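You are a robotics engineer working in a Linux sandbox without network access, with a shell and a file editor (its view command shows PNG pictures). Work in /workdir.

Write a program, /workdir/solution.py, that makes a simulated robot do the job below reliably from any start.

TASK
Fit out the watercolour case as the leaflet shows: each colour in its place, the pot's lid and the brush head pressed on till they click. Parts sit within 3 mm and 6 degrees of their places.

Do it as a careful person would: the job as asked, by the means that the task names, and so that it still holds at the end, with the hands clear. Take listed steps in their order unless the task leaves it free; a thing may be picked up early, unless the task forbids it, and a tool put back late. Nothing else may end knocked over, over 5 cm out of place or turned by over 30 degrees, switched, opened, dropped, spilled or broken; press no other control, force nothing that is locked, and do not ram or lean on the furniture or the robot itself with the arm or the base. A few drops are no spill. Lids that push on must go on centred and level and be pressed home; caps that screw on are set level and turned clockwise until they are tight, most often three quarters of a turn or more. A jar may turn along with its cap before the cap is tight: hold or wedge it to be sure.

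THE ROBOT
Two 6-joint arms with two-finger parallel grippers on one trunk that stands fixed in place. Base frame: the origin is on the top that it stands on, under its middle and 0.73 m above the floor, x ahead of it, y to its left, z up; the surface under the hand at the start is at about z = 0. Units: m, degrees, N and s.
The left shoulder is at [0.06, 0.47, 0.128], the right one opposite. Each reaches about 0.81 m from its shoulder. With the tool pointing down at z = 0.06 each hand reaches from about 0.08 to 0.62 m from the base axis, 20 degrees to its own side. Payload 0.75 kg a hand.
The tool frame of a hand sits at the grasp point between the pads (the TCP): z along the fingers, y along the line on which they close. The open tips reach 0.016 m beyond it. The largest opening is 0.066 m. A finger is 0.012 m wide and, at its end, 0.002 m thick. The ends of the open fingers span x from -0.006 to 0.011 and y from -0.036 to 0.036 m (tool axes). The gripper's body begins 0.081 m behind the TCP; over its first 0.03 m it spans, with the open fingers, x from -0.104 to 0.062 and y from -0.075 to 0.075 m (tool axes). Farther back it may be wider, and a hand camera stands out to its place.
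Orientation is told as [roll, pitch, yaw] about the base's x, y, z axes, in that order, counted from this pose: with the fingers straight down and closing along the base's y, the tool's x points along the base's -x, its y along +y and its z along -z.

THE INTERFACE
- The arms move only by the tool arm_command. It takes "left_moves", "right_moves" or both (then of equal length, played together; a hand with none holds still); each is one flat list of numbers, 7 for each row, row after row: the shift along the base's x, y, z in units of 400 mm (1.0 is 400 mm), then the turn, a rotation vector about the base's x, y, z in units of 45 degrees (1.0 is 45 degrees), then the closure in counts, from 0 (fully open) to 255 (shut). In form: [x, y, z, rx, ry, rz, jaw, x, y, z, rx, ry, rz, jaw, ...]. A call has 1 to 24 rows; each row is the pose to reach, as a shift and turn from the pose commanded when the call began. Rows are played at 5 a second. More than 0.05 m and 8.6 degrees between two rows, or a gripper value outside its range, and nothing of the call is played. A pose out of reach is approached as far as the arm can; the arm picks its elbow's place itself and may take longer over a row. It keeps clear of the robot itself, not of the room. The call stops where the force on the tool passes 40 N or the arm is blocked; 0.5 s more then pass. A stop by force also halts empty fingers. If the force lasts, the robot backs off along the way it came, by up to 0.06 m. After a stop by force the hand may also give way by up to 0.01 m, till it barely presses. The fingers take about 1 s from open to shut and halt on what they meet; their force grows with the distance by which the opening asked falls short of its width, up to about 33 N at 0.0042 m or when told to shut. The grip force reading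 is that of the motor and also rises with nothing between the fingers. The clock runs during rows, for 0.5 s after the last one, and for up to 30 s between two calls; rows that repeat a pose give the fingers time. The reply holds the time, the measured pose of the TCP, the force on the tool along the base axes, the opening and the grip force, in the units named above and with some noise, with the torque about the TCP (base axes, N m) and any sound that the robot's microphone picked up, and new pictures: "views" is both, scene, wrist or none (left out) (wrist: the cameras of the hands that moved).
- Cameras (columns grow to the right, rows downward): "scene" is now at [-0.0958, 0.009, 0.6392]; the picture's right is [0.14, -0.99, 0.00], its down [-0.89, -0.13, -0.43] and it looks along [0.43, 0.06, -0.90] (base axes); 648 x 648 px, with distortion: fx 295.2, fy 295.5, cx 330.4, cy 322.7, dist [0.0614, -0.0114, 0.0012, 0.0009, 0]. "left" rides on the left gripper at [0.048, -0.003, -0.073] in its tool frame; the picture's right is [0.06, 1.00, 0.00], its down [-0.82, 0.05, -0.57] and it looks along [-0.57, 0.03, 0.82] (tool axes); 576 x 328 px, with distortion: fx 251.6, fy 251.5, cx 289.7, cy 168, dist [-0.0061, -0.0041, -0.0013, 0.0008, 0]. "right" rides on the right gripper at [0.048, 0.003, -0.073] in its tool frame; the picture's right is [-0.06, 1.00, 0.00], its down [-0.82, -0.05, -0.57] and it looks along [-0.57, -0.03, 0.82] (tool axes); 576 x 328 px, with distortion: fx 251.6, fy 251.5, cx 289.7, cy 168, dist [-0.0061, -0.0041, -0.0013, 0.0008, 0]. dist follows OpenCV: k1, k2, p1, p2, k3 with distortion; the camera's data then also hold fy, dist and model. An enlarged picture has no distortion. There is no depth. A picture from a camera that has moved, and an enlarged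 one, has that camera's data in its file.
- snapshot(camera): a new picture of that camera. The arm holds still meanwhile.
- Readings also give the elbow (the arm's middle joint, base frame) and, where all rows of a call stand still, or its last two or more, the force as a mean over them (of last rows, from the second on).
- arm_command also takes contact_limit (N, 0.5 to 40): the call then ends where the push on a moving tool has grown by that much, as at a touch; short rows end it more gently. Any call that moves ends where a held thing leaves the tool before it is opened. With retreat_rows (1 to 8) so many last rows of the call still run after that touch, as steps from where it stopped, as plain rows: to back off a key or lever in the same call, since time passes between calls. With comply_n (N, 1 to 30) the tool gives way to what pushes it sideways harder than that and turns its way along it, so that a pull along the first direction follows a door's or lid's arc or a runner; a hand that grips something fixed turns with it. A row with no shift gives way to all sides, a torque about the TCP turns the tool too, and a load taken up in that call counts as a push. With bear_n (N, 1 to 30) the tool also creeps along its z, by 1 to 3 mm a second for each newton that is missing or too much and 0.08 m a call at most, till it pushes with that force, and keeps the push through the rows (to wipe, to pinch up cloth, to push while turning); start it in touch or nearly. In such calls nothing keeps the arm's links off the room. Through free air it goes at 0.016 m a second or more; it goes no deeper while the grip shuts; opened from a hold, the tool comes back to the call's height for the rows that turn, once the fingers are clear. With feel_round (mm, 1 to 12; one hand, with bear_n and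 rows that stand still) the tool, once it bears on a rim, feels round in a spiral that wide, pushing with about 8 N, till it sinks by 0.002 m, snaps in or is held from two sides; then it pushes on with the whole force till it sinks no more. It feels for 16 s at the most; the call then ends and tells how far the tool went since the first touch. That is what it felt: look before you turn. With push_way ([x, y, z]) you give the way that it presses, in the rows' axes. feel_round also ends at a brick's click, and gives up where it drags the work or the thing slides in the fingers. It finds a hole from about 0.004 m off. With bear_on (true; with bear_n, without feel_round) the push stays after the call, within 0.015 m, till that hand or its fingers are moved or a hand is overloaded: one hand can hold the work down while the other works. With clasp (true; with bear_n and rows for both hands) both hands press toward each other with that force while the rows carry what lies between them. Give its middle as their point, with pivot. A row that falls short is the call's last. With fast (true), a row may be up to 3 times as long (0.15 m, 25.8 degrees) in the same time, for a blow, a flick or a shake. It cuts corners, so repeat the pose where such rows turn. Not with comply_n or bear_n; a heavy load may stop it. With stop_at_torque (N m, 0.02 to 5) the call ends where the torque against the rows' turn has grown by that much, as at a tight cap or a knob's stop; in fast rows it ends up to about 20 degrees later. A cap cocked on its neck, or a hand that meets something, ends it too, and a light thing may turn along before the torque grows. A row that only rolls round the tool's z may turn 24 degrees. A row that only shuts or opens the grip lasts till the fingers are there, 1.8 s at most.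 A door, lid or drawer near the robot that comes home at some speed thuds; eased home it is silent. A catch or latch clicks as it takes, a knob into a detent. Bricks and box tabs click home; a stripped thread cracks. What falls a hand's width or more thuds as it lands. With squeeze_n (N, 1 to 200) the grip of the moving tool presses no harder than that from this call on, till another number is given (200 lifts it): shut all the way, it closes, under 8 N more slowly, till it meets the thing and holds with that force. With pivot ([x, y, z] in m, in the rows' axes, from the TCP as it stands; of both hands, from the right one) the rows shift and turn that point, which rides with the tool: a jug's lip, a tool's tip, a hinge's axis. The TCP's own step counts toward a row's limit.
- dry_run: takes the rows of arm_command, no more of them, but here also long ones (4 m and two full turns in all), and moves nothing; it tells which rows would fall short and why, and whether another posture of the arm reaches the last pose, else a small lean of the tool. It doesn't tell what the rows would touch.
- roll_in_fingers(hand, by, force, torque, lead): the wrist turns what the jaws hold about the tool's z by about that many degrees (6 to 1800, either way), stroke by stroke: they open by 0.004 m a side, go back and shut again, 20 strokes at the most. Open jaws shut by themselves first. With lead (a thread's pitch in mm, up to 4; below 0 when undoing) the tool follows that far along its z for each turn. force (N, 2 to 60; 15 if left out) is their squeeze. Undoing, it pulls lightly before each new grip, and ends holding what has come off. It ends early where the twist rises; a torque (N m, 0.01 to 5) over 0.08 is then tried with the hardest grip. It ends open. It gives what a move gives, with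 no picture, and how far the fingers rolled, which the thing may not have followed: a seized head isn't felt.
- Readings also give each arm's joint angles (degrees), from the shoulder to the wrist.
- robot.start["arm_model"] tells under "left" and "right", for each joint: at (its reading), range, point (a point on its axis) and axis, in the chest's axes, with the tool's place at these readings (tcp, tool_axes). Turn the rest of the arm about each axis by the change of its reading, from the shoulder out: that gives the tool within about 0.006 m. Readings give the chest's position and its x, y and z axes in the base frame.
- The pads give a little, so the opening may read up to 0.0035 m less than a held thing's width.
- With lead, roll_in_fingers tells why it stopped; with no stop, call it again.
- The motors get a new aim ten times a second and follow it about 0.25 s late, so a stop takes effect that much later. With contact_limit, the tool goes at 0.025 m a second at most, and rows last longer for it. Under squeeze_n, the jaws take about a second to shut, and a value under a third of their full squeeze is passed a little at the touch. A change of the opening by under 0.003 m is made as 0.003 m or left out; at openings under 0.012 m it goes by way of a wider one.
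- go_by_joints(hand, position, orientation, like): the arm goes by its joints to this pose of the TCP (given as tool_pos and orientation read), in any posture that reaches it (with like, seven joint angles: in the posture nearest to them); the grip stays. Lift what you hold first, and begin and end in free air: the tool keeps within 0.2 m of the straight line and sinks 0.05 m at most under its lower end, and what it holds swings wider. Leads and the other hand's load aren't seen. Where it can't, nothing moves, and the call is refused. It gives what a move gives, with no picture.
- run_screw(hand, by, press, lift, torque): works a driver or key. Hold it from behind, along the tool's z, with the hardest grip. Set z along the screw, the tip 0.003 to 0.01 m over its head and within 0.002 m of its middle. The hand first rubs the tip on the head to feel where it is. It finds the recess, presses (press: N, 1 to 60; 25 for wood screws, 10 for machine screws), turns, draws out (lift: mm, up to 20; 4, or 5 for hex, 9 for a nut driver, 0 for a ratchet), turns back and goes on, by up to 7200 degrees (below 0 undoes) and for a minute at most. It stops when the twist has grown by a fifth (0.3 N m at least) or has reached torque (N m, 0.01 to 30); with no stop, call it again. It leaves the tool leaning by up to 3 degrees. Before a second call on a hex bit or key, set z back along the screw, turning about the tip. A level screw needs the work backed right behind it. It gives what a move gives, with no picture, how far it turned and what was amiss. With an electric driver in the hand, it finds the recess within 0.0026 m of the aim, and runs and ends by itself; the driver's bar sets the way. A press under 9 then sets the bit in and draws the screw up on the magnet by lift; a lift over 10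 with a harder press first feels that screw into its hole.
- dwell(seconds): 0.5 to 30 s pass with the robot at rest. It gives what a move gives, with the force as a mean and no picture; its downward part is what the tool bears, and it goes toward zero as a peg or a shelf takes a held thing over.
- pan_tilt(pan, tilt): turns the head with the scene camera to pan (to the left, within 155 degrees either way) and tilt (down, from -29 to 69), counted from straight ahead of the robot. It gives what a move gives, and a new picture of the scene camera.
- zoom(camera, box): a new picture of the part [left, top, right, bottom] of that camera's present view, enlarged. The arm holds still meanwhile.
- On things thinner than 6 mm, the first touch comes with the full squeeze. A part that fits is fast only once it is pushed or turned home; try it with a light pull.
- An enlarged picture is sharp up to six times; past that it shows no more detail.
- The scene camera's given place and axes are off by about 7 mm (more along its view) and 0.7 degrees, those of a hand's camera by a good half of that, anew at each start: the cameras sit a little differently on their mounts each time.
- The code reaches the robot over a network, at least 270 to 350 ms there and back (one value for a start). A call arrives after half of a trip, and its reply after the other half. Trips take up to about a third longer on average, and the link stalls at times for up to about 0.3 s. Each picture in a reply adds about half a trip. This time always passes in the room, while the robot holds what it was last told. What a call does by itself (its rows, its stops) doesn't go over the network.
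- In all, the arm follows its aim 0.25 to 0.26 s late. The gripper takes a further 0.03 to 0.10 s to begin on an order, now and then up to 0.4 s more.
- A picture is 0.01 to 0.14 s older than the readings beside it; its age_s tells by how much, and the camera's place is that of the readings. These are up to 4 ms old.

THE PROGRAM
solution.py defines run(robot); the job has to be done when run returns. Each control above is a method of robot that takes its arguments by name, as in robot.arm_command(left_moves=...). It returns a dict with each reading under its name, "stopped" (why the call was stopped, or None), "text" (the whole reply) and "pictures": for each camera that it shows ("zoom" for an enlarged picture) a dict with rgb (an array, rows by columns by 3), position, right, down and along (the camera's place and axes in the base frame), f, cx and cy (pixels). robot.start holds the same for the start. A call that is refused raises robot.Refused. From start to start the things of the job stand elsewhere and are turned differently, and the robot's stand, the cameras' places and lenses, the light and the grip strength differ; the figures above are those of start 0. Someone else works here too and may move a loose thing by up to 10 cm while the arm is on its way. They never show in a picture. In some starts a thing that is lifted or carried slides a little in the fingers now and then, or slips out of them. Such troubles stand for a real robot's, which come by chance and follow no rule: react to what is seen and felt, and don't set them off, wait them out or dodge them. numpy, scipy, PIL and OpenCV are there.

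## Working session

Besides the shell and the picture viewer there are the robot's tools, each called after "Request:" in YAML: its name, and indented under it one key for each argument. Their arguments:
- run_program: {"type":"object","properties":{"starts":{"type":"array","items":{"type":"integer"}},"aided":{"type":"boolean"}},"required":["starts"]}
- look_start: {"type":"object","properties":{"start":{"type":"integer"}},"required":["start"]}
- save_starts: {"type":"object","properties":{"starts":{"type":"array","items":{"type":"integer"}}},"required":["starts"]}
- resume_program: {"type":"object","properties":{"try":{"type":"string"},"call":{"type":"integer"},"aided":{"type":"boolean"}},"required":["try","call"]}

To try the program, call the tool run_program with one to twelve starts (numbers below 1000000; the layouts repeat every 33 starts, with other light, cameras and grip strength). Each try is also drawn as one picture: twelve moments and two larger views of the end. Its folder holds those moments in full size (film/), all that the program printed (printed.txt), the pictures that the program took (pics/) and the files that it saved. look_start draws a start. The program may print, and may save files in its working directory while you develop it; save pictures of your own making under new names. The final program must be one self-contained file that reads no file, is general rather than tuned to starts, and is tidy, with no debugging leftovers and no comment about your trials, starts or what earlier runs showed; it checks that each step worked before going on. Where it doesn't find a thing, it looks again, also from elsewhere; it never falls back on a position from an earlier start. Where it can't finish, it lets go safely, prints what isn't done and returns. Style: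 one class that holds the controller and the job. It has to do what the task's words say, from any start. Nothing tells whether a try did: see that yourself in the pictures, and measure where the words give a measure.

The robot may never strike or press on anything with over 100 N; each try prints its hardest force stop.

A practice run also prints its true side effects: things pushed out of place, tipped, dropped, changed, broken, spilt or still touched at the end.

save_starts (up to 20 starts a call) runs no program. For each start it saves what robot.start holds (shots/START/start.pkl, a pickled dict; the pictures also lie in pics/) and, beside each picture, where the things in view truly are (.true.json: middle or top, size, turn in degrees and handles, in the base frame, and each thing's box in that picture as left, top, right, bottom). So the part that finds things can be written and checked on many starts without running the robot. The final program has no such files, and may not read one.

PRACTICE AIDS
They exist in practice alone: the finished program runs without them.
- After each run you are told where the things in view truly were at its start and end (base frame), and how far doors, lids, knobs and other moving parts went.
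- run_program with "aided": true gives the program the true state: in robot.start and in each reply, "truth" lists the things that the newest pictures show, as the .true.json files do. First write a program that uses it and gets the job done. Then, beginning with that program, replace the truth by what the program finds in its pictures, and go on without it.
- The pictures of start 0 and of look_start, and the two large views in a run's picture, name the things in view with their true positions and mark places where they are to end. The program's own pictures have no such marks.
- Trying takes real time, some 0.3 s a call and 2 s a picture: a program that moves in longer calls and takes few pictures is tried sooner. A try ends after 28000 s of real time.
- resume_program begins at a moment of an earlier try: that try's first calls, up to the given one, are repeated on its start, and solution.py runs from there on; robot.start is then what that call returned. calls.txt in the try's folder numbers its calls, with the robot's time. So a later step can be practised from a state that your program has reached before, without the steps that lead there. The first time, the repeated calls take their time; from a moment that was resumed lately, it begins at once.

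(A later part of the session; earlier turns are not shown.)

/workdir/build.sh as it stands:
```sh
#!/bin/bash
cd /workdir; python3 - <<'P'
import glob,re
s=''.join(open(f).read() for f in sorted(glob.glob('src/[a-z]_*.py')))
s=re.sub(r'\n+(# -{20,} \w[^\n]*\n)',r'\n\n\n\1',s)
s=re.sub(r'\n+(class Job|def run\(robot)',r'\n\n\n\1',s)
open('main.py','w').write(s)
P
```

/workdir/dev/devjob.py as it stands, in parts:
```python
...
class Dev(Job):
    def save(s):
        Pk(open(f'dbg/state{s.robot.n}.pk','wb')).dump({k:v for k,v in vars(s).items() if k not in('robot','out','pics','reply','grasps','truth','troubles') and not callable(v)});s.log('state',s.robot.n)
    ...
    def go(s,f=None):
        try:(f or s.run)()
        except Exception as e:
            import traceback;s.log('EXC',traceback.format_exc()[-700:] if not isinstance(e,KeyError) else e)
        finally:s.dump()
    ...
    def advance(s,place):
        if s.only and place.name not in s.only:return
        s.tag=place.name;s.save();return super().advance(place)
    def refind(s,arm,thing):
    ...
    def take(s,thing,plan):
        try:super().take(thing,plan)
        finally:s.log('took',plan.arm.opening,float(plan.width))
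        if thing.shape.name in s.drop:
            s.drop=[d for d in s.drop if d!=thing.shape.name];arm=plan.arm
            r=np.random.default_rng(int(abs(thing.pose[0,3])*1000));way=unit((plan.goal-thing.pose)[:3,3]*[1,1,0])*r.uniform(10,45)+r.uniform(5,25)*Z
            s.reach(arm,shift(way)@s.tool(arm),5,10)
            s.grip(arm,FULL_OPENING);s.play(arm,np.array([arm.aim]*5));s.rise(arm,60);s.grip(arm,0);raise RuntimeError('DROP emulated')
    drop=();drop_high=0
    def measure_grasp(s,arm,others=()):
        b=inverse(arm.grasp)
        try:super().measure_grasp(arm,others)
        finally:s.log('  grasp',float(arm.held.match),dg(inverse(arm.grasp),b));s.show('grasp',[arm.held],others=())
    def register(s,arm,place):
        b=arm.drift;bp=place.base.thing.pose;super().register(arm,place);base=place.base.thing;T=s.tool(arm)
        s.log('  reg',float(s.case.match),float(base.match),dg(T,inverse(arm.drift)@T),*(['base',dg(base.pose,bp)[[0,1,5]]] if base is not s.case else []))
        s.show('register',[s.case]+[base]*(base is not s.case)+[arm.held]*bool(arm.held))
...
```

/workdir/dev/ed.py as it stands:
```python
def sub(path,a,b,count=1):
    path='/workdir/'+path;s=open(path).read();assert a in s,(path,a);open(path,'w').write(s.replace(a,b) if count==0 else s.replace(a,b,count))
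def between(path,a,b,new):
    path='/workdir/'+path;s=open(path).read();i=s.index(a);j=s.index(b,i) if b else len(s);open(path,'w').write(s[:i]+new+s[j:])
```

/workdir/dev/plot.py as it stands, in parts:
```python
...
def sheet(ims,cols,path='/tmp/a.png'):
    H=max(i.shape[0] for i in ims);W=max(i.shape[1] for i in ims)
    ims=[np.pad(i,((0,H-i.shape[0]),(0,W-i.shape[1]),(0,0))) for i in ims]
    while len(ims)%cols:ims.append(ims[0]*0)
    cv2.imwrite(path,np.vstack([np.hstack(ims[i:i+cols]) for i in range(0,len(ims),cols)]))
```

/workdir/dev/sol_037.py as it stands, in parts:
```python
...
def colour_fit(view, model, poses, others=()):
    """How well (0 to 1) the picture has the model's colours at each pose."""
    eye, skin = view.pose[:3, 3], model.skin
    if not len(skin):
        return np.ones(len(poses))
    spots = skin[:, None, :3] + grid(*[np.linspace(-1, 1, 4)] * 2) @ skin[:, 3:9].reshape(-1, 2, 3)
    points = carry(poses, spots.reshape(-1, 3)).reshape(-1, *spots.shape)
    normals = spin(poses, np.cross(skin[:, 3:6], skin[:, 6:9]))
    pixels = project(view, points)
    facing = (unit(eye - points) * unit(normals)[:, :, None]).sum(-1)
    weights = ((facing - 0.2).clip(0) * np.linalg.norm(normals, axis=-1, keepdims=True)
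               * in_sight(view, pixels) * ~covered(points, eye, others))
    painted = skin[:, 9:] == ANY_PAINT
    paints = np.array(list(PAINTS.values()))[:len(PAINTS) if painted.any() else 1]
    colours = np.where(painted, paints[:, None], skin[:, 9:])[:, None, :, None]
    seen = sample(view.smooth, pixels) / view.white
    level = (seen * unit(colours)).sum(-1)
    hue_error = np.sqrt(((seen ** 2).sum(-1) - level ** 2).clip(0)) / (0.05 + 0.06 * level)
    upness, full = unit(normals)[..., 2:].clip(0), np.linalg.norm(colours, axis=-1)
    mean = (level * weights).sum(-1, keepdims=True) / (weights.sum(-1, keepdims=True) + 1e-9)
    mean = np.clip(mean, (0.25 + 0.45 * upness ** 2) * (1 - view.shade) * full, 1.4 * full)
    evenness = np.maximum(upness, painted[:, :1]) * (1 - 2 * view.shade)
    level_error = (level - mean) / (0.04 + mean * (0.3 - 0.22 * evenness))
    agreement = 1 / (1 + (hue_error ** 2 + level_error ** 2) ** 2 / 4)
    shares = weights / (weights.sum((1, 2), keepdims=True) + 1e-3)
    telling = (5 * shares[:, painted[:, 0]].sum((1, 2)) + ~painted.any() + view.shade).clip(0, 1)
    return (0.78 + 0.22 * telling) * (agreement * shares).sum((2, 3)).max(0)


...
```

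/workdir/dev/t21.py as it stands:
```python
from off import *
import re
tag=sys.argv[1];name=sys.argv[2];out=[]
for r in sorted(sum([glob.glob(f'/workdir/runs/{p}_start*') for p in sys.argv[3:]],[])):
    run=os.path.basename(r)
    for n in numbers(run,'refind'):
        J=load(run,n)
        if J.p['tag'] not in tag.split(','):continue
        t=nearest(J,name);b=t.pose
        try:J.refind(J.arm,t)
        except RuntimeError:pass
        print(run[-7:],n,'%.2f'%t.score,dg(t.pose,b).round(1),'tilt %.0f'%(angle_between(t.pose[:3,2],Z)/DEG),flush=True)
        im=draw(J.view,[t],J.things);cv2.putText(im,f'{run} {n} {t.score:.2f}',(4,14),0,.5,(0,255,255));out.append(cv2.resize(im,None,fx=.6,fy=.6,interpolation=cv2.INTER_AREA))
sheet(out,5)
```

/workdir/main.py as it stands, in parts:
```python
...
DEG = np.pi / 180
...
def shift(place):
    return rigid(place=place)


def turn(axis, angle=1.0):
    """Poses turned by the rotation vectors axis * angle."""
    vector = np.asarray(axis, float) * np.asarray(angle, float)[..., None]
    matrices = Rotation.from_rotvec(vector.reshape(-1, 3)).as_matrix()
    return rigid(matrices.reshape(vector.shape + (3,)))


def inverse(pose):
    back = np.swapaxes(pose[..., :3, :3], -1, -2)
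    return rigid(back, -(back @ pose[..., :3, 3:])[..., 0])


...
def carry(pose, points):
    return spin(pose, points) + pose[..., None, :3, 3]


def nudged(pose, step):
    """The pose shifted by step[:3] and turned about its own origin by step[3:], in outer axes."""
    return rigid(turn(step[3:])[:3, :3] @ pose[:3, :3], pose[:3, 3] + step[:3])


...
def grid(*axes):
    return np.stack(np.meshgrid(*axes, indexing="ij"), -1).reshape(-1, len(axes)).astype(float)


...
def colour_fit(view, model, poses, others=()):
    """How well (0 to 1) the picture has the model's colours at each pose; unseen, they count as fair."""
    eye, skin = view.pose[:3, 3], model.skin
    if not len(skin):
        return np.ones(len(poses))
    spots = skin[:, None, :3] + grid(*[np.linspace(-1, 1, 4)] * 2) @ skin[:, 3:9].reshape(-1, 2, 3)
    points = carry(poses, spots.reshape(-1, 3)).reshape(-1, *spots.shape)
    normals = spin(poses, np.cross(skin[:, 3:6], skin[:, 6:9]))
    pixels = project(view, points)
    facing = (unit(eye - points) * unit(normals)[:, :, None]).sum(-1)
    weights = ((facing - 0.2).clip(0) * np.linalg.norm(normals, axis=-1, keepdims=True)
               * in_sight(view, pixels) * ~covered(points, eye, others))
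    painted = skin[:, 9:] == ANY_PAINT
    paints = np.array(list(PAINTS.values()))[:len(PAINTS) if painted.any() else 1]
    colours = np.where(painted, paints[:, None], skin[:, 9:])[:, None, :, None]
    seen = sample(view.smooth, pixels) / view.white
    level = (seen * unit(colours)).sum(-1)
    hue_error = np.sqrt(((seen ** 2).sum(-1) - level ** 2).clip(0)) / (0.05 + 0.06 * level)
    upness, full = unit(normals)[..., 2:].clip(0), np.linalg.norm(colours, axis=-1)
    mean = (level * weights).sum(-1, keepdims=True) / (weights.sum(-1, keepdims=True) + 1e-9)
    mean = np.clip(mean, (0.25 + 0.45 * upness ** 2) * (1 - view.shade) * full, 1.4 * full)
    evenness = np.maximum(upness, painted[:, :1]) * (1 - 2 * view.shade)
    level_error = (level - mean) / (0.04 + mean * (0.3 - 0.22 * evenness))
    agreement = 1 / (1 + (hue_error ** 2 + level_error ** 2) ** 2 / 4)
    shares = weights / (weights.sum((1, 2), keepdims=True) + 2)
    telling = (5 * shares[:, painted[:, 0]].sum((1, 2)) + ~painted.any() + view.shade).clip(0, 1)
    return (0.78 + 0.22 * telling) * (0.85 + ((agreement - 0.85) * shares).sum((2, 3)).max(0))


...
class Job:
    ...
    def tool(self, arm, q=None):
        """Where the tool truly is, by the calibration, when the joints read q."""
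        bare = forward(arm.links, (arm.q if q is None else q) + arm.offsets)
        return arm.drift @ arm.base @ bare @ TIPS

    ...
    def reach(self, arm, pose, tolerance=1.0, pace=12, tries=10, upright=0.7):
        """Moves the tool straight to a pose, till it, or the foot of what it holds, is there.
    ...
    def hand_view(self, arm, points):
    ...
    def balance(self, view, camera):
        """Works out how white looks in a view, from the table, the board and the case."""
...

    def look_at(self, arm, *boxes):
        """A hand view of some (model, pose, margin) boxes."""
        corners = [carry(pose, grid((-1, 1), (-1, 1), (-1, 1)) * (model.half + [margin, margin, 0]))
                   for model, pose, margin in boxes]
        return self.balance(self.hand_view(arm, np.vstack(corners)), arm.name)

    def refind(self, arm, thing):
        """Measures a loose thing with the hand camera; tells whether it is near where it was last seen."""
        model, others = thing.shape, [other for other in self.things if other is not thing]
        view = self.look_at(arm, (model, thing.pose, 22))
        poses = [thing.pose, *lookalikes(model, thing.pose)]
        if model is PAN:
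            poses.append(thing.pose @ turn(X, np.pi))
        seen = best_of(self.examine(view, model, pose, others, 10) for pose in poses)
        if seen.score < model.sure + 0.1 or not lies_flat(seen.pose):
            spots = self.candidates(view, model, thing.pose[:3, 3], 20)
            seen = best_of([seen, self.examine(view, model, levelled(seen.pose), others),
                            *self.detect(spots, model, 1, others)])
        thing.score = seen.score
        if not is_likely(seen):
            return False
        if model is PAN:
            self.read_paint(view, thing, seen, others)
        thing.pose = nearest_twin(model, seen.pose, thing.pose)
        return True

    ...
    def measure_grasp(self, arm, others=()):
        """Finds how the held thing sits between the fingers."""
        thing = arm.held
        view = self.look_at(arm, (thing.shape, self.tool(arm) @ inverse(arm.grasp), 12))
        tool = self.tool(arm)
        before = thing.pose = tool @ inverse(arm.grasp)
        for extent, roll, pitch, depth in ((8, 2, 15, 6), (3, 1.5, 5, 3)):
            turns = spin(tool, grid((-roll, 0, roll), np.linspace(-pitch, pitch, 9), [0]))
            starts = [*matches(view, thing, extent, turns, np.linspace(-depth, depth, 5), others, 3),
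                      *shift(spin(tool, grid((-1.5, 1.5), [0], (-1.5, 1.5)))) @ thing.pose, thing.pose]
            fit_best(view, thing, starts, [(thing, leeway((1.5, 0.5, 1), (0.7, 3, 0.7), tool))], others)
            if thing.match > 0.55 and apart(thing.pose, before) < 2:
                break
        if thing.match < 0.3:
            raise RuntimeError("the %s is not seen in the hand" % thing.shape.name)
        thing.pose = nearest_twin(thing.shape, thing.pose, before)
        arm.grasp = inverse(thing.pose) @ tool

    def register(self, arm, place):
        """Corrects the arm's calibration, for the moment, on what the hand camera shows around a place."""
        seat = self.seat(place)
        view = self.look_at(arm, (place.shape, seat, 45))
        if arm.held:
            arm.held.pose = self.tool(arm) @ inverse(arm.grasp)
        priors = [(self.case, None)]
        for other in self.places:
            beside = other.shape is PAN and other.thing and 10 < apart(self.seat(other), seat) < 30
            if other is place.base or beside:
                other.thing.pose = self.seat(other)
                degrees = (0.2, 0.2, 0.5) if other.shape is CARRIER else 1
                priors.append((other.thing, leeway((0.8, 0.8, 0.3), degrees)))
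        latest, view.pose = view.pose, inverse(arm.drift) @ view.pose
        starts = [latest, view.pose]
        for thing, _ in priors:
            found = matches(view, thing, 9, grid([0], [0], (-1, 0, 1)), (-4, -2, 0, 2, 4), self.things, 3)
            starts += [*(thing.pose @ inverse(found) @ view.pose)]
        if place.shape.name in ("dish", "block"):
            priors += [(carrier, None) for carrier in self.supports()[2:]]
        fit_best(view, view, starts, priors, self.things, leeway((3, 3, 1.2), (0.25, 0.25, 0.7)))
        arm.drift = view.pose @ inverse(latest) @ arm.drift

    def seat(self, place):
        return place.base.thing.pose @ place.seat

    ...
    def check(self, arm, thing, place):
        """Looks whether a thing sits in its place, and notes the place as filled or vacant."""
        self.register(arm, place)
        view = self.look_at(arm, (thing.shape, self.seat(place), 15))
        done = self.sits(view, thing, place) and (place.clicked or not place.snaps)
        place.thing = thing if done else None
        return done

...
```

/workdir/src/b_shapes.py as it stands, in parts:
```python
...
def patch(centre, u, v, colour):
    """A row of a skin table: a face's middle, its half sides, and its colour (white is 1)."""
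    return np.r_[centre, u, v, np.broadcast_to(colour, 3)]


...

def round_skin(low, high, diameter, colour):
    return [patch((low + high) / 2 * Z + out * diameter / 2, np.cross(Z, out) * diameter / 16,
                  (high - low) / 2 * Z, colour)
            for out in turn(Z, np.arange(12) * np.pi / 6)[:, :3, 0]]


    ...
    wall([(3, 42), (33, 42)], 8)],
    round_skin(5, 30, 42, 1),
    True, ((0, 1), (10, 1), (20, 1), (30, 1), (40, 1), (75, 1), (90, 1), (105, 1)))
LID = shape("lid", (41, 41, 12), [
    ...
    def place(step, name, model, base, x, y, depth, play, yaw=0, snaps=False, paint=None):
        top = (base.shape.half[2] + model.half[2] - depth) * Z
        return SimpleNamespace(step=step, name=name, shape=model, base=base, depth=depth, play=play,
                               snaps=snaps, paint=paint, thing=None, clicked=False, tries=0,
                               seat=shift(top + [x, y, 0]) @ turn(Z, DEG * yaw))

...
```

View /tmp/a.png

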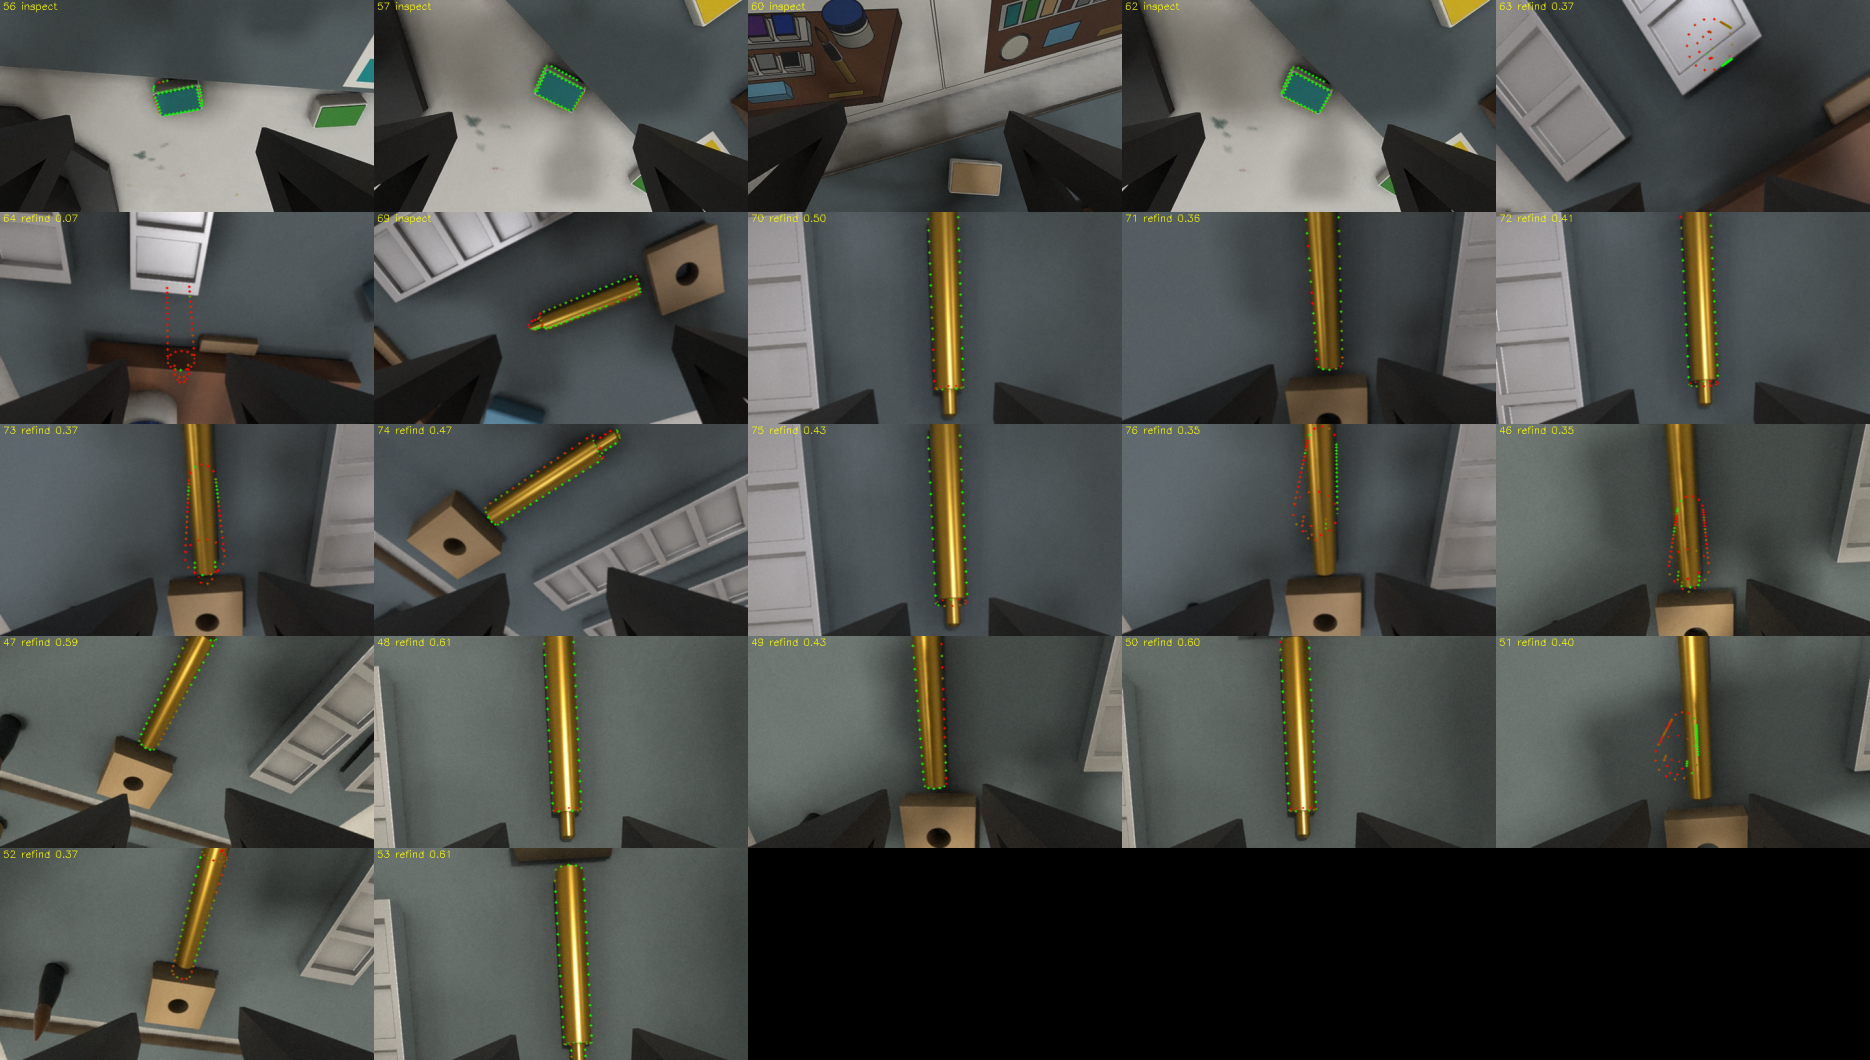

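```bash
cd /workdir; PYTHONPATH=dev python3 - <<'P'
from ed import *
sub('src/c_vision.py','''weights.sum((1, 2), keepdims=True) + 2)''','''weights.sum((1, 2), keepdims=True) + 1e-3)''')
sub('src/c_vision.py','''(0.85 + ((agreement - 0.85) * shares).sum((2, 3)).max(0))''','''(agreement * shares).sum((2, 3)).max(0)''')
sub('src/c_vision.py','''at each pose; unseen, they count as fair."""''','''at each pose."""''')
sub('src/b_shapes.py','''def round_skin(low, high, diameter, colour):
    return [patch((low + high) / 2 * Z + out * diameter / 2, np.cross(Z, out) * diameter / 16,
                  (high - low) / 2 * Z, colour)
''','''def round_skin(low, high, diameter, colour, taper=0):
    return [patch((low + high) / 2 * Z + out * diameter / 2, np.cross(Z, out) * diameter / 16,
                  (high - low) / 2 * (Z - taper * out), colour)
''')
sub('src/b_shapes.py','''    round_skin(5, 30, 42, 1),
''','''    [*round_skin(5, 30, 42, 1), *round_skin(37, 39.5, 38.5, 1, taper=0.8)],
''')
sub('src/i_handle.py','''        corners = [carry(pose, grid((-1, 1), (-1, 1), (-1, 1)) * (model.half + [margin, margin, 0]))
                   for model, pose, margin in boxes]
        return self.balance(self.hand_view(arm, np.vstack(corners)), arm.name)
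''','''        corners = grid((-1, 1), (-1, 1), (-1, 1)) * (model.half + margin * (1 - pose[2, :3] ** 2))
        return self.balance(self.hand_view(arm, carry(pose, corners)), arm.name)
''')
sub('src/i_handle.py','''    def look_at(self, arm, *boxes):
        """A hand view of some (model, pose, margin) boxes."""''','''    def look_at(self, arm, model, pose, margin):
        """A hand view of a model at a pose, with a level margin around it."""''')
sub('src/i_handle.py','self.look_at(arm, (model, thing.pose, 22))','self.look_at(arm, model, thing.pose, 22)')
sub('src/i_handle.py','self.look_at(arm, (thing.shape, self.tool(arm) @ inverse(arm.grasp), 12))','self.look_at(arm, thing.shape, self.tool(arm) @ inverse(arm.grasp), 12)')
sub('src/i_handle.py','self.look_at(arm, (place.shape, seat, 45))','self.look_at(arm, place.shape, seat, 45)')
sub('src/i_handle.py','self.look_at(arm, (thing.shape, self.seat(place), 15))','self.look_at(arm, thing.shape, self.seat(place), 15)')
P
./build.sh; grep -n "look_at" main.py; cd dev; python3 t21.py pot pot 036 039 040 | awk '{printf "%s/%s %s t%s; ", substr($1,6),$2,$3,$NF}'
```

```text
1467:    def look_at(self, arm, model, pose, margin):
1475:        view = self.look_at(arm, model, thing.pose, 22)
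1538:        view = self.look_at(arm, thing.shape, self.tool(arm) @ inverse(arm.grasp), 12)
1556:        view = self.look_at(arm, place.shape, seat, 45)
1736:        view = self.look_at(arm, thing.shape, self.seat(place), 15)
35/160 0.88 t0; 36/153 0.86 t0; 37/139 0.90 t0; 39/161 0.83 t1; 40/146 0.78 t24; 41/155 0.86 t0; 42/145 0.87 t0; 44/178 0.87 t0; 12/147 0.76 t0; 13/160 0.59 t19; 13/162 0.54 t15; 13/164 0.56 t19; 13/168 0.55 t30; 13/169 0.56 t21; 13/170 0.63 t21; 14/158 0.79 t0; 15/149 0.88 t0; 16/151 0.72 t20; 17/154 0.84 t0; 18/146 0.74 t0; 19/138 0.83 t0; 19/139 0.84 t0; 19/140 0.86 t0; 19/141 0.88 t0; 19/142 0.80 t0; 19/179 0.83 t0; 19/180 0.83 t0; 19/181 0.82 t0; 19/182 0.79 t0; 19/183 0.88 t0; 45/27 0.73 t0; 45/37 0.73 t0; 46/19 0.77 t22; 46/22 0.86 t0; 47/25 0.81 t0; 47/33 0.83 t0; 48/18 0.88 t1; 48/21 0.78 t1; 49/19 0.72 t19; 49/22 0.60 t92; 49/24 0.70 t90; 50/17 0.90 t0; 50/19 0.86 t0; 51/18 0.73 t0; 51/20 0.75 t1; 52/18 0.78 t0; 52/20 0.80 t1; 
```

```bash
cd /workdir; PYTHONPATH=dev python3 - <<'P'
from ed import *
sub('dev/devjob.py',"s.reach(arm,shift(way)@s.tool(arm),5,10)","s.reach(arm,shift(way)@s.tool(arm),5,10);s.reach(arm,nudged(s.tool(arm),np.r_[0,0,0,s.tip*DEG*turn(Z,r.uniform(0,6.3))[:3,0]]),5,10)")
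sub('dev/devjob.py',"    drop=();","    tip=0;most=99;drop=();")
sub('dev/devjob.py',"        s.tag=place.name;s.save()","        if place.tries>s.most:raise KeyError('too many tries')\n        s.tag=place.name;s.save()")
P
cat > solution.py <<'P'
import sys
sys.path.insert(0,'/workdir');sys.path.insert(0,'/workdir/dev')
from devjob import *
def run(robot):
    J=Dev(robot);J.limit=7;J.most=11;J.tip=20;J.only=['brush handle','brush head'];J.drop=['handle','head'];J.go()
P
```

```text
(no output)
```

Request:
run_program:
  starts: [78,79,80,81,82,83]
  aided: true

```text
start 78: the program ran to its end; ended at 522 s after 245 calls; force stops 0; side effects: none; picture: runs/041_start78/film.png
truly, at the start (base frame, m): pan carrier middle [0.475, -0.183, 0.018], turned -90.0 degrees; pan carrier middle [0.405, -0.183, 0.018], turned -90.0 degrees; yellow paint pan middle [0.286, 0.285, 0.019], turned -98.0 degrees; orange paint pan middle [0.497, 0.188, 0.019], turned -65.0 degrees; red paint pan middle [0.515, 0.252, 0.019], turned -152.0 degrees; pink paint pan middle [0.441, 0.258, 0.019], turned 146.0 degrees; purple paint pan middle [0.353, 0.53, 0.007], turned -102.0 degrees; blue paint pan middle [0.325, 0.479, 0.019], turned 24.0 degrees; teal paint pan middle [0.184, 0.307, 0.007], turned 17.0 degrees; green paint pan middle [0.181, 0.192, 0.007], turned -171.0 degrees; beige paint pan middle [0.494, 0.049, 0.019], turned 160.0 degrees; brown paint pan middle [0.538, 0.371, 0.007], turned -4.0 degrees; grey paint pan middle [0.369, 0.467, 0.019], turned -176.0 degrees; black paint pan middle [0.532, 0.487, 0.014], turned 68.0 degrees; mixing dish middle [0.568, -0.19, 0.009], turned 102.0 degrees; blotting block middle [0.261, -0.116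, 0.023], turned 45.0 degrees
truly, at the end (base frame, m): pan carrier middle [0.475, -0.183, 0.018], turned -90.0 degrees; pan carrier middle [0.405, -0.183, 0.018], turned -90.0 degrees; yellow paint pan middle [0.286, 0.285, 0.019], turned -98.0 degrees; orange paint pan middle [0.497, 0.188, 0.019], turned -65.0 degrees; red paint pan middle [0.515, 0.252, 0.019], turned -152.0 degrees; pink paint pan middle [0.441, 0.258, 0.019], turned 146.0 degrees; purple paint pan middle [0.353, 0.53, 0.007], turned -102.0 degrees; blue paint pan middle [0.325, 0.479, 0.019], turned 24.0 degrees; teal paint pan middle [0.184, 0.307, 0.007], turned 17.0 degrees; green paint pan middle [0.181, 0.192, 0.007], turned -171.0 degrees; beige paint pan middle [0.494, 0.049, 0.019], turned 160.0 degrees; brown paint pan middle [0.538, 0.371, 0.007], turned -4.0 degrees; grey paint pan middle [0.369, 0.467, 0.019], turned -176.0 degrees; black paint pan middle [0.532, 0.487, 0.014], turned 68.0 degrees; mixing dish middle [0.568, -0.19, 0.009], turned 102.0 degrees; blotting block middle [0.261, -0.116, 0.023], turned 45.0 degrees

start 79: the program ran to its end; ended at 666 s after 270 calls; force stops 0; side effects: none; picture: runs/041_start79/film.png
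truly, at the start (base frame, m): pan carrier middle [0.538, -0.235, 0.016], turned -167.0 degrees; pan carrier middle [0.419, -0.213, 0.018], turned -90.0 degrees; yellow paint pan middle [0.443, 0.339, 0.019], turned -66.0 degrees; orange paint pan middle [0.233, 0.378, 0.019], turned -82.0 degrees; red paint pan middle [0.182, 0.297, 0.01], turned 169.0 degrees; pink paint pan middle [0.183, 0.412, 0.012], turned 66.0 degrees; purple paint pan middle [0.47, 0.392, 0.019], turned 71.0 degrees; blue paint pan middle [0.212, 0.162, 0.019], turned -148.0 degrees; teal paint pan middle [0.236, 0.431, 0.019], turned 85.0 degrees; green paint pan middle [0.328, 0.279, 0.019], turned -171.0 degrees; beige paint pan middle [0.407, 0.235, 0.019], turned -66.0 degrees; brown paint pan middle [0.525, 0.371, 0.016], turned 58.0 degrees; grey paint pan middle [0.527, 0.32, 0.015], turned 101.0 degrees; black paint pan middle [0.214, 0.475, 0.007], turned -73.0 degrees; mixing dish middle [0.178, -0.285, 0.015], turned 121.0 degrees; blotting block middle [0.314, -0.145, 0.023], turned -39.0 degrees
truly, at the end (base frame, m): pan carrier middle [0.538, -0.235, 0.016], turned -167.0 degrees; pan carrier middle [0.419, -0.213, 0.018], turned -90.0 degrees; yellow paint pan middle [0.443, 0.339, 0.019], turned -66.0 degrees; orange paint pan middle [0.233, 0.378, 0.019], turned -82.0 degrees; red paint pan middle [0.182, 0.297, 0.01], turned 169.0 degrees; pink paint pan middle [0.183, 0.412, 0.012], turned 66.0 degrees; purple paint pan middle [0.47, 0.392, 0.019], turned 71.0 degrees; blue paint pan middle [0.212, 0.162, 0.019], turned -148.0 degrees; teal paint pan middle [0.236, 0.431, 0.019], turned 85.0 degrees; green paint pan middle [0.328, 0.279, 0.019], turned -171.0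 degrees; beige paint pan middle [0.407, 0.235, 0.019], turned -66.0 degrees; brown paint pan middle [0.526, 0.371, 0.016], turned 57.0 degrees; grey paint pan middle [0.527, 0.321, 0.015], turned 100.0 degrees; black paint pan middle [0.214, 0.475, 0.007], turned -73.0 degrees; mixing dish middle [0.178, -0.285, 0.015], turned 121.0 degrees; blotting block middle [0.314, -0.145, 0.023], turned -39.0 degrees

start 80: the program ran to its end; ended at 798 s after 242 calls; force stops 0; side effects: none; picture: runs/041_start80/film.png
truly, at the start (base frame, m): pan carrier middle [0.551, -0.204, 0.015], turned -172.0 degrees; pan carrier middle [0.367, -0.224, 0.018], turned -178.0 degrees; yellow paint pan middle [0.158, 0.344, 0.007], turned -44.0 degrees; orange paint pan middle [0.201, 0.233, 0.019], turned 20.0 degrees; red paint pan middle [0.389, 0.524, 0.007], turned 84.0 degrees; pink paint pan middle [0.29, 0.512, 0.01], turned -94.0 degrees; purple paint pan middle [0.313, 0.254, 0.019], turned 35.0 degrees; blue paint pan middle [0.306, 0.448, 0.019], turned 145.0 degrees; teal paint pan middle [0.227, 0.151, 0.019], turned -4.0 degrees; green paint pan middle [0.23, 0.392, 0.019], turned 155.0 degrees; beige paint pan middle [0.509, 0.516, 0.007], turned -27.0 degrees; brown paint pan middle [0.332, 0.32, 0.019], turned -116.0 degrees; grey paint pan middle [0.466, 0.519, 0.007], turned 158.0 degrees; black paint pan middle [0.514, 0.272, 0.019], turned -41.0 degrees; mixing dish middle [0.212, -0.023, 0.021], turned 83.0 degrees; blotting block middle [0.194, 0.061, 0.021], turned 153.0 degrees
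truly, at the end (base frame, m): pan carrier middle [0.551, -0.204, 0.015], turned -172.0 degrees; pan carrier middle [0.367, -0.224, 0.018], turned -178.0 degrees; yellow paint pan middle [0.158, 0.344, 0.007], turned -44.0 degrees; orange paint pan middle [0.201, 0.233, 0.019], turned 20.0 degrees; red paint pan middle [0.389, 0.524, 0.007], turned 84.0 degrees; pink paint pan middle [0.29, 0.512, 0.01], turned -94.0 degrees; purple paint pan middle [0.313, 0.254, 0.019], turned 35.0 degrees; blue paint pan middle [0.306, 0.448, 0.019], turned 145.0 degrees; teal paint pan middle [0.227, 0.151, 0.019], turned -4.0 degrees; green paint pan middle [0.23, 0.392, 0.019], turned 155.0 degrees; beige paint pan middle [0.509, 0.516, 0.007], turned -27.0 degrees; brown paint pan middle [0.332, 0.32, 0.019], turned -116.0 degrees; grey paint pan middle [0.466, 0.519, 0.007], turned 158.0 degrees; black paint pan middle [0.514, 0.272, 0.019], turned -41.0 degrees; mixing dish middle [0.212, -0.023, 0.021], turned 83.0 degrees; blotting block middle [0.194, 0.061, 0.021], turned 153.0 degrees

start 81: the program ran to its end; ended at 792 s after 296 calls; force stops 0; side effects: none; picture: runs/041_start81/film.png
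truly, at the start (base frame, m): pan carrier middle [0.475, -0.183, 0.018], turned -90.0 degrees; pan carrier middle [0.408, -0.243, 0.018], turned 95.0 degrees; yellow paint pan middle [0.157, 0.263, 0.007], turned -101.0 degrees; orange paint pan middle [0.38, 0.488, 0.019], turned -111.0 degrees; red paint pan middle [0.184, 0.367, 0.012], turned -83.0 degrees; pink paint pan middle [0.204, 0.509, 0.007], turned -57.0 degrees; purple paint pan middle [0.493, 0.344, 0.019], turned -69.0 degrees; blue paint pan middle [0.353, 0.257, 0.019], turned 16.0 degrees; teal paint pan middle [0.222, 0.207, 0.019], turned 68.0 degrees; green paint pan middle [0.208, 0.299, 0.019], turned 28.0 degrees; beige paint pan middle [0.35, 0.301, 0.019], turned -86.0 degrees; brown paint pan middle [0.273, 0.501, 0.014], turned -145.0 degrees; grey paint pan middle [0.555, 0.38, 0.007], turned -10.0 degrees; black paint pan middle [0.508, 0.261, 0.019], turned 9.0 degrees; mixing dish middle [0.171, -0.139, 0.009], turned 160.0 degrees; blotting block middle [0.334, -0.208, 0.023], turned -55.0 degrees
truly, at the end (base frame, m): pan carrier middle [0.475, -0.183, 0.018], turned -90.0 degrees; pan carrier middle [0.408, -0.243, 0.018], turned 95.0 degrees; yellow paint pan middle [0.157, 0.263, 0.007], turned -101.0 degrees; orange paint pan middle [0.38, 0.488, 0.019], turned -111.0 degrees; red paint pan middle [0.184, 0.367, 0.012], turned -83.0 degrees; pink paint pan middle [0.204, 0.509, 0.007], turned -57.0 degrees; purple paint pan middle [0.493, 0.344, 0.019], turned -69.0 degrees; blue paint pan middle [0.353, 0.257, 0.019], turned 16.0 degrees; teal paint pan middle [0.222, 0.207, 0.019], turned 68.0 degrees; green paint pan middle [0.208, 0.299, 0.019], turned 28.0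 degrees; beige paint pan middle [0.35, 0.301, 0.019], turned -86.0 degrees; brown paint pan middle [0.273, 0.502, 0.014], turned -144.0 degrees; grey paint pan middle [0.555, 0.38, 0.007], turned -10.0 degrees; black paint pan middle [0.508, 0.261, 0.019], turned 9.0 degrees; mixing dish middle [0.171, -0.139, 0.009], turned 160.0 degrees; blotting block middle [0.336, -0.205, 0.023], turned -54.0 degrees

start 82: the program ran to its end; ended at 1580 s after 522 calls; force stops 0; side effects: none; picture: runs/041_start82/film.png
truly, at the start (base frame, m): pan carrier middle [0.475, -0.133, 0.018], turned -90.0 degrees; pan carrier middle [0.41, -0.109, 0.018], turned 93.0 degrees; yellow paint pan middle [0.204, 0.191, 0.019], turned -167.0 degrees; orange paint pan middle [0.264, 0.319, 0.019], turned 87.0 degrees; red paint pan middle [0.348, 0.459, 0.019], turned 111.0 degrees; pink paint pan middle [0.416, 0.575, 0.007], turned 73.0 degrees; purple paint pan middle [0.181, 0.269, 0.007], turned -72.0 degrees; blue paint pan middle [0.48, 0.309, 0.019], turned -71.0 degrees; teal paint pan middle [0.496, 0.138, 0.019], turned 125.0 degrees; green paint pan middle [0.481, 0.565, 0.01], turned -142.0 degrees; beige paint pan middle [0.405, 0.298, 0.019], turned 57.0 degrees; brown paint pan middle [0.506, 0.392, 0.019], turned -131.0 degrees; grey paint pan middle [0.487, 0.234, 0.019], turned -36.0 degrees; black paint pan middle [0.402, 0.4, 0.019], turned 154.0 degrees; mixing dish middle [0.558, -0.188, 0.009], turned 67.0 degrees; blotting block middle [0.276, -0.179, 0.023], turned 99.0 degrees
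truly, at the end (base frame, m): pan carrier middle [0.475, -0.133, 0.018], turned -90.0 degrees; pan carrier middle [0.41, -0.109, 0.018], turned 93.0 degrees; yellow paint pan middle [0.204, 0.191, 0.019], turned -167.0 degrees; orange paint pan middle [0.264, 0.319, 0.019], turned 87.0 degrees; red paint pan middle [0.348, 0.459, 0.019], turned 111.0 degrees; pink paint pan middle [0.416, 0.575, 0.007], turned 73.0 degrees; purple paint pan middle [0.181, 0.269, 0.007], turned -72.0 degrees; blue paint pan middle [0.48, 0.309, 0.019], turned -71.0 degrees; teal paint pan middle [0.496, 0.138, 0.019], turned 125.0 degrees; green paint pan middle [0.481, 0.565, 0.01], turned -142.0 degrees; beige paint pan middle [0.405, 0.298, 0.019], turned 57.0 degrees; brown paint pan middle [0.506, 0.392, 0.019], turned -131.0 degrees; grey paint pan middle [0.487, 0.234, 0.019], turned -36.0 degrees; black paint pan middle [0.402, 0.4, 0.019], turned 154.0 degrees; mixing dish middle [0.558, -0.188, 0.009], turned 67.0 degrees; blotting block middle [0.269, -0.141, 0.023], turned 59.0 degrees

start 83: the program ran to its end; ended at 635 s after 153 calls; force stops 0; side effects: none; picture: runs/041_start83/film.png
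truly, at the start (base frame, m): pan carrier middle [0.603, -0.293, 0.006], turned -131.0 degrees; pan carrier middle [0.405, -0.233, 0.018], turned -90.0 degrees; yellow paint pan middle [0.207, 0.467, 0.007], turned -81.0 degrees; orange paint pan middle [0.383, 0.274, 0.019], turned -42.0 degrees; red paint pan middle [0.217, 0.117, 0.019], turned 77.0 degrees; pink paint pan middle [0.361, 0.339, 0.019], turned -67.0 degrees; purple paint pan middle [0.329, 0.265, 0.019], turned -155.0 degrees; blue paint pan middle [0.301, 0.472, 0.007], turned -139.0 degrees; teal paint pan middle [0.443, 0.495, 0.007], turned 147.0 degrees; green paint pan middle [0.346, 0.194, 0.019], turned -100.0 degrees; beige paint pan middle [0.496, 0.366, 0.019], turned -23.0 degrees; brown paint pan middle [0.509, 0.467, 0.007], turned -168.0 degrees; grey paint pan middle [0.501, 0.071, 0.019], turned -99.0 degrees; black paint pan middle [0.515, 0.228, 0.019], turned -110.0 degrees; mixing dish middle [0.309, -0.194, 0.021], turned -27.0 degrees; blotting block middle [0.195, -0.012, 0.022], turned -51.0 degrees
truly, at the end (base frame, m): pan carrier middle [0.603, -0.293, 0.006], turned -131.0 degrees; pan carrier middle [0.44, -0.222, 0.018], turned 123.0 degrees; yellow paint pan middle [0.207, 0.467, 0.007], turned -81.0 degrees; orange paint pan middle [0.383, 0.274, 0.019], turned -42.0 degrees; red paint pan middle [0.217, 0.117, 0.019], turned 77.0 degrees; pink paint pan middle [0.361, 0.339, 0.019], turned -67.0 degrees; purple paint pan middle [0.329, 0.265, 0.019], turned -155.0 degrees; blue paint pan middle [0.301, 0.472, 0.007], turned -139.0 degrees; teal paint pan middle [0.443, 0.495, 0.007], turned 147.0 degrees; green paint pan middle [0.346, 0.194, 0.019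], turned -100.0 degrees; beige paint pan middle [0.496, 0.366, 0.019], turned -23.0 degrees; brown paint pan middle [0.509, 0.467, 0.007], turned -168.0 degrees; grey paint pan middle [0.501, 0.071, 0.019], turned -99.0 degrees; black paint pan middle [0.515, 0.228, 0.019], turned -110.0 degrees; mixing dish middle [0.309, -0.194, 0.021], turned -27.0 degrees; blotting block middle [0.195, -0.012, 0.022], turned -51.0 degrees
```

```bash
cd /workdir; for r in runs/041_start*; do echo == $r; grep -hE "TROUBLE|EXC|END|CHECK.*False|HEARD|== plan|refind" $r/log.txt | sed -E 's/== plan brush //; s/TROUBLE //; s/ +/ /g; s/(refind [0-9.]+).*/\1/; s/ right//; s/\] \[[^]]*\]$/]/' | awk '{$2="";print}' | cut -c1-110 | head -44 | tr '\n' '|'; echo; done
```

```text
== runs/041_start78
18  handle final 2.14 lean [22. 22.] [ 338. -278. 52.]|19  refind 0.78|19  DROP emulated|21  handle final 8.35 lean [30. 60.] [ 355. -152. 18.]|22  refind 0.58|30  head final 3.27 lean [23. 22.] [ 257. -279. 41.]|31  refind 0.86|31  DROP emulated|33  head final 3.20 lean [23. 22.] [ 262. -258. 41.]|34  refind 0.91|38  HEARD snap|41  EXC 'done'|41  END real 561 cpu 131 []|
== runs/041_start79
20  handle final 2.12 lean [22. 22.] [ 352. -325. 52.]|21  refind 0.82|21  handle final 2.11 lean [22. 22.] [ 346. -321. 52.]|22  refind 0.78|22  DROP emulated|24  handle final 8.34 lean [30. 60.] [ 338. -242. 18.]|25  refind 0.39|25  handle stage 13.53 lean [4. 0.] [ 339. -250. 18.]|26  refind 0.37|26  handle final 10.55 lean [30. 60.] [ 335. -240. 18.]|27  refind 0.58|35  head final 3.41 lean [23. 22.] [ 269. -324. 41.]|36  refind 0.85|36  DROP emulated|41  head final 3.22 lean [22. 22.] [ 275. -286. 41.]|42  refind 0.90|46  HEARD snap|49  EXC 'done'|49  END real 793 cpu 213 []|
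== runs/041_start80
17  handle final 2.13 lean [22. 22.] [ 339. -281. 52.]|18  refind 0.82|18  DROP emulated|20  handle final 2.09 lean [22. 22.] [ 369. -248. 52.]|21  refind 0.45|21  handle stage 13.88 lean [9. 0.] [ 382. -265. 19.]|22  refind 0.43|23  handle final 9.35 lean [30. 60.] [ 410. -154. 18.]|24  refind 0.37|24  handle final 3.72 lean [22. 22.] [ 393. -149. 53.]|25  refind 0.29|25  the handle is not where it was|36  handle final 11.33 lean [30. 60.] [ 415. -154. 18.]|37  refind 0.39|37  handle final 4.49 lean [22. 22.] [ 410. -155. 52.]|38  refind 0.35|38  handle final 13.35 lean [30. 60.] [ 413. -157. 18.]|39  refind 0.39|39  handle final 7.17 lean [29. 30.] [ 392. -149. 53.]|40  refind 0.63|40  handle final 13.03 lean [29. 60.] [ 410. -153. 17.]|41  refind 0.36|41  handle final 7.16 lean [15. 15.] [ 393. -148. 52.]|42  refind 0.39|42  handle final 14.35 lean [29. 60.] [ 410. -155. 17.]|43  refind 0.33|43  EXC 'too many tries'|43  END real 1115 cpu 430 ['brush handle', 'brush head']|
== runs/041_start81
18  handle final 2.14 lean [22. 22.] [ 337. -288. 52.]|19  refind 0.84|19  handle final 2.14 lean [22. 22.] [ 332. -283. 52.]|20  refind 0.72|20  DROP emulated|23  handle stage 14.02 lean [15. 0.] [ 187. -199. 6.]|24  refind 0.65|24  handle stage 15.66 lean [16. 15.] [ 186. -211. 6.]|25  refind 0.37|25  handle stage 14.95 lean [3. 8.] [ 191. -177. 17.]|26  refind 0.49|26  handle stage 15.92 lean [16. 0.] [ 187. -199. 5.]|27  refind 0.63|28  handle left final 10.68 lean [38. 53.] [ 312. -127. 18.]|29  refind 0.66|41  head final 3.26 lean [23. 22.] [ 253. -286. 41.]|42  refind 0.84|42  DROP emulated|43  head final 3.15 lean [23. 22.] [ 261. -260. 41.]|44  refind 0.93|48  HEARD snap|51  EXC 'done'|51  END real 1047 cpu 318 []|
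== runs/041_start82
29  handle final 2.19 lean [22. 22.] [ 339. -244. 52.]|30  refind 0.82|30  DROP emulated|36  handle stage 4.37 lean [0. 0.] [ 283. -189. 23.]|37  refind 0.83|38  handle final 8.70 lean [30. 60.] [ 309. -212. 18.]|39  refind 0.34|39  handle final 2.75 lean [21. 22.] [ 312. -218. 53.]|40  refind 0.08|40  the handle is not where it was|44  handle final 9.56 lean [30. 60.] [ 310. -213. 17.]|45  refind 0.24|45  the handle is not where it was|52  handle stage 19.43 lean [17. 8.] [ 310. -216. 18.]|53  refind 0.50|53  handle final 16.94 lean [30. 60.] [ 310. -214. 17.]|54  refind 0.25|54  the handle is not where it was|58  handle stage 20.55 lean [16. 8.] [ 311. -215. 17.]|59  refind 0.60|59  handle stage 20.57 lean [18. 0.] [ 305. -224. 17.]|60  refind 0.37|60  handle stage 18.58 lean [19. 8.] [ 309. -215. 17.]|61  refind 0.55|61  handle stage 18.46 lean [9. 8.] [ 310. -214. 17.]|62  refind 0.32|63  handle left final 12.00 lean [30. 60.] [315. -92. 18.]|64  refind 0.53|82  the brush handle doesn't go in|85  EXC 'too many tries'|85  END real 1840 cpu 761 ['brush handle', 'brush head']|
== runs/041_start83
16  handle final 1.38 lean [ 4. 22.] [ 352. -351. 53.]|17  refind 0.77|17  handle final 2.19 lean [23. 22.] [ 341. -341. 53.]|18  refind 0.82|18  DROP emulated|19  handle stage 4.82 lean [1. 0.] [ 415. -240. 19.]|20  refind 0.84|21  handle final 10.61 lean [33. 60.] [ 390. -300. 18.]|22  refind 0.54|22  handle stage 14.66 lean [7. 8.] [ 392. -313. 18.]|23  refind 0.62|23  handle final 12.01 lean [33. 60.] [ 391. -298. 18.]|24  refind 0.56|24  handle stage 15.30 lean [8. 8.] [ 392. -313. 18.]|25  refind 0.62|25  handle final 13.92 lean [30. 60.] [ 391. -298. 17.]|26  refind 0.60|26  handle stage 16.37 lean [12. 8.] [ 390. -313. 17.]|27  refind 0.53|27  handle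 final 13.94 lean [31. 60.] [ 393. -299. 18.]|28  refind 0.58|28  handle stage 18.18 lean [8. 8.] [ 390. -313. 18.]|29  refind 0.37|29  handle final 6.78 lean [22. 22.] [ 392. -316. 53.]|30  refind 0.38|30  EXC 'too many tries'|30  END real 1001 cpu 372 ['brush handle', 'brush head']|
```

```bash
cd /workdir/dev; python3 - <<'P'
import cv2,sys,glob
from plot import sheet
F=[f'041_start80/dbg/{n:03d}' for n in (21,22,24,25,37,38,39,40)]+[f'041_start82/dbg/{n:03d}' for n in (39,45,53,54,60,62)]+[f'041_start83/dbg/{n:03d}' for n in (22,23,24,25,29,30)]
F=sum([glob.glob('/workdir/runs/'+f+'_*.png') for f in F],[])
sheet([cv2.resize(cv2.imread(f),None,fx=.8,fy=.8,interpolation=cv2.INTER_AREA) for f in F],4)
P
```

```text
(no output)
```

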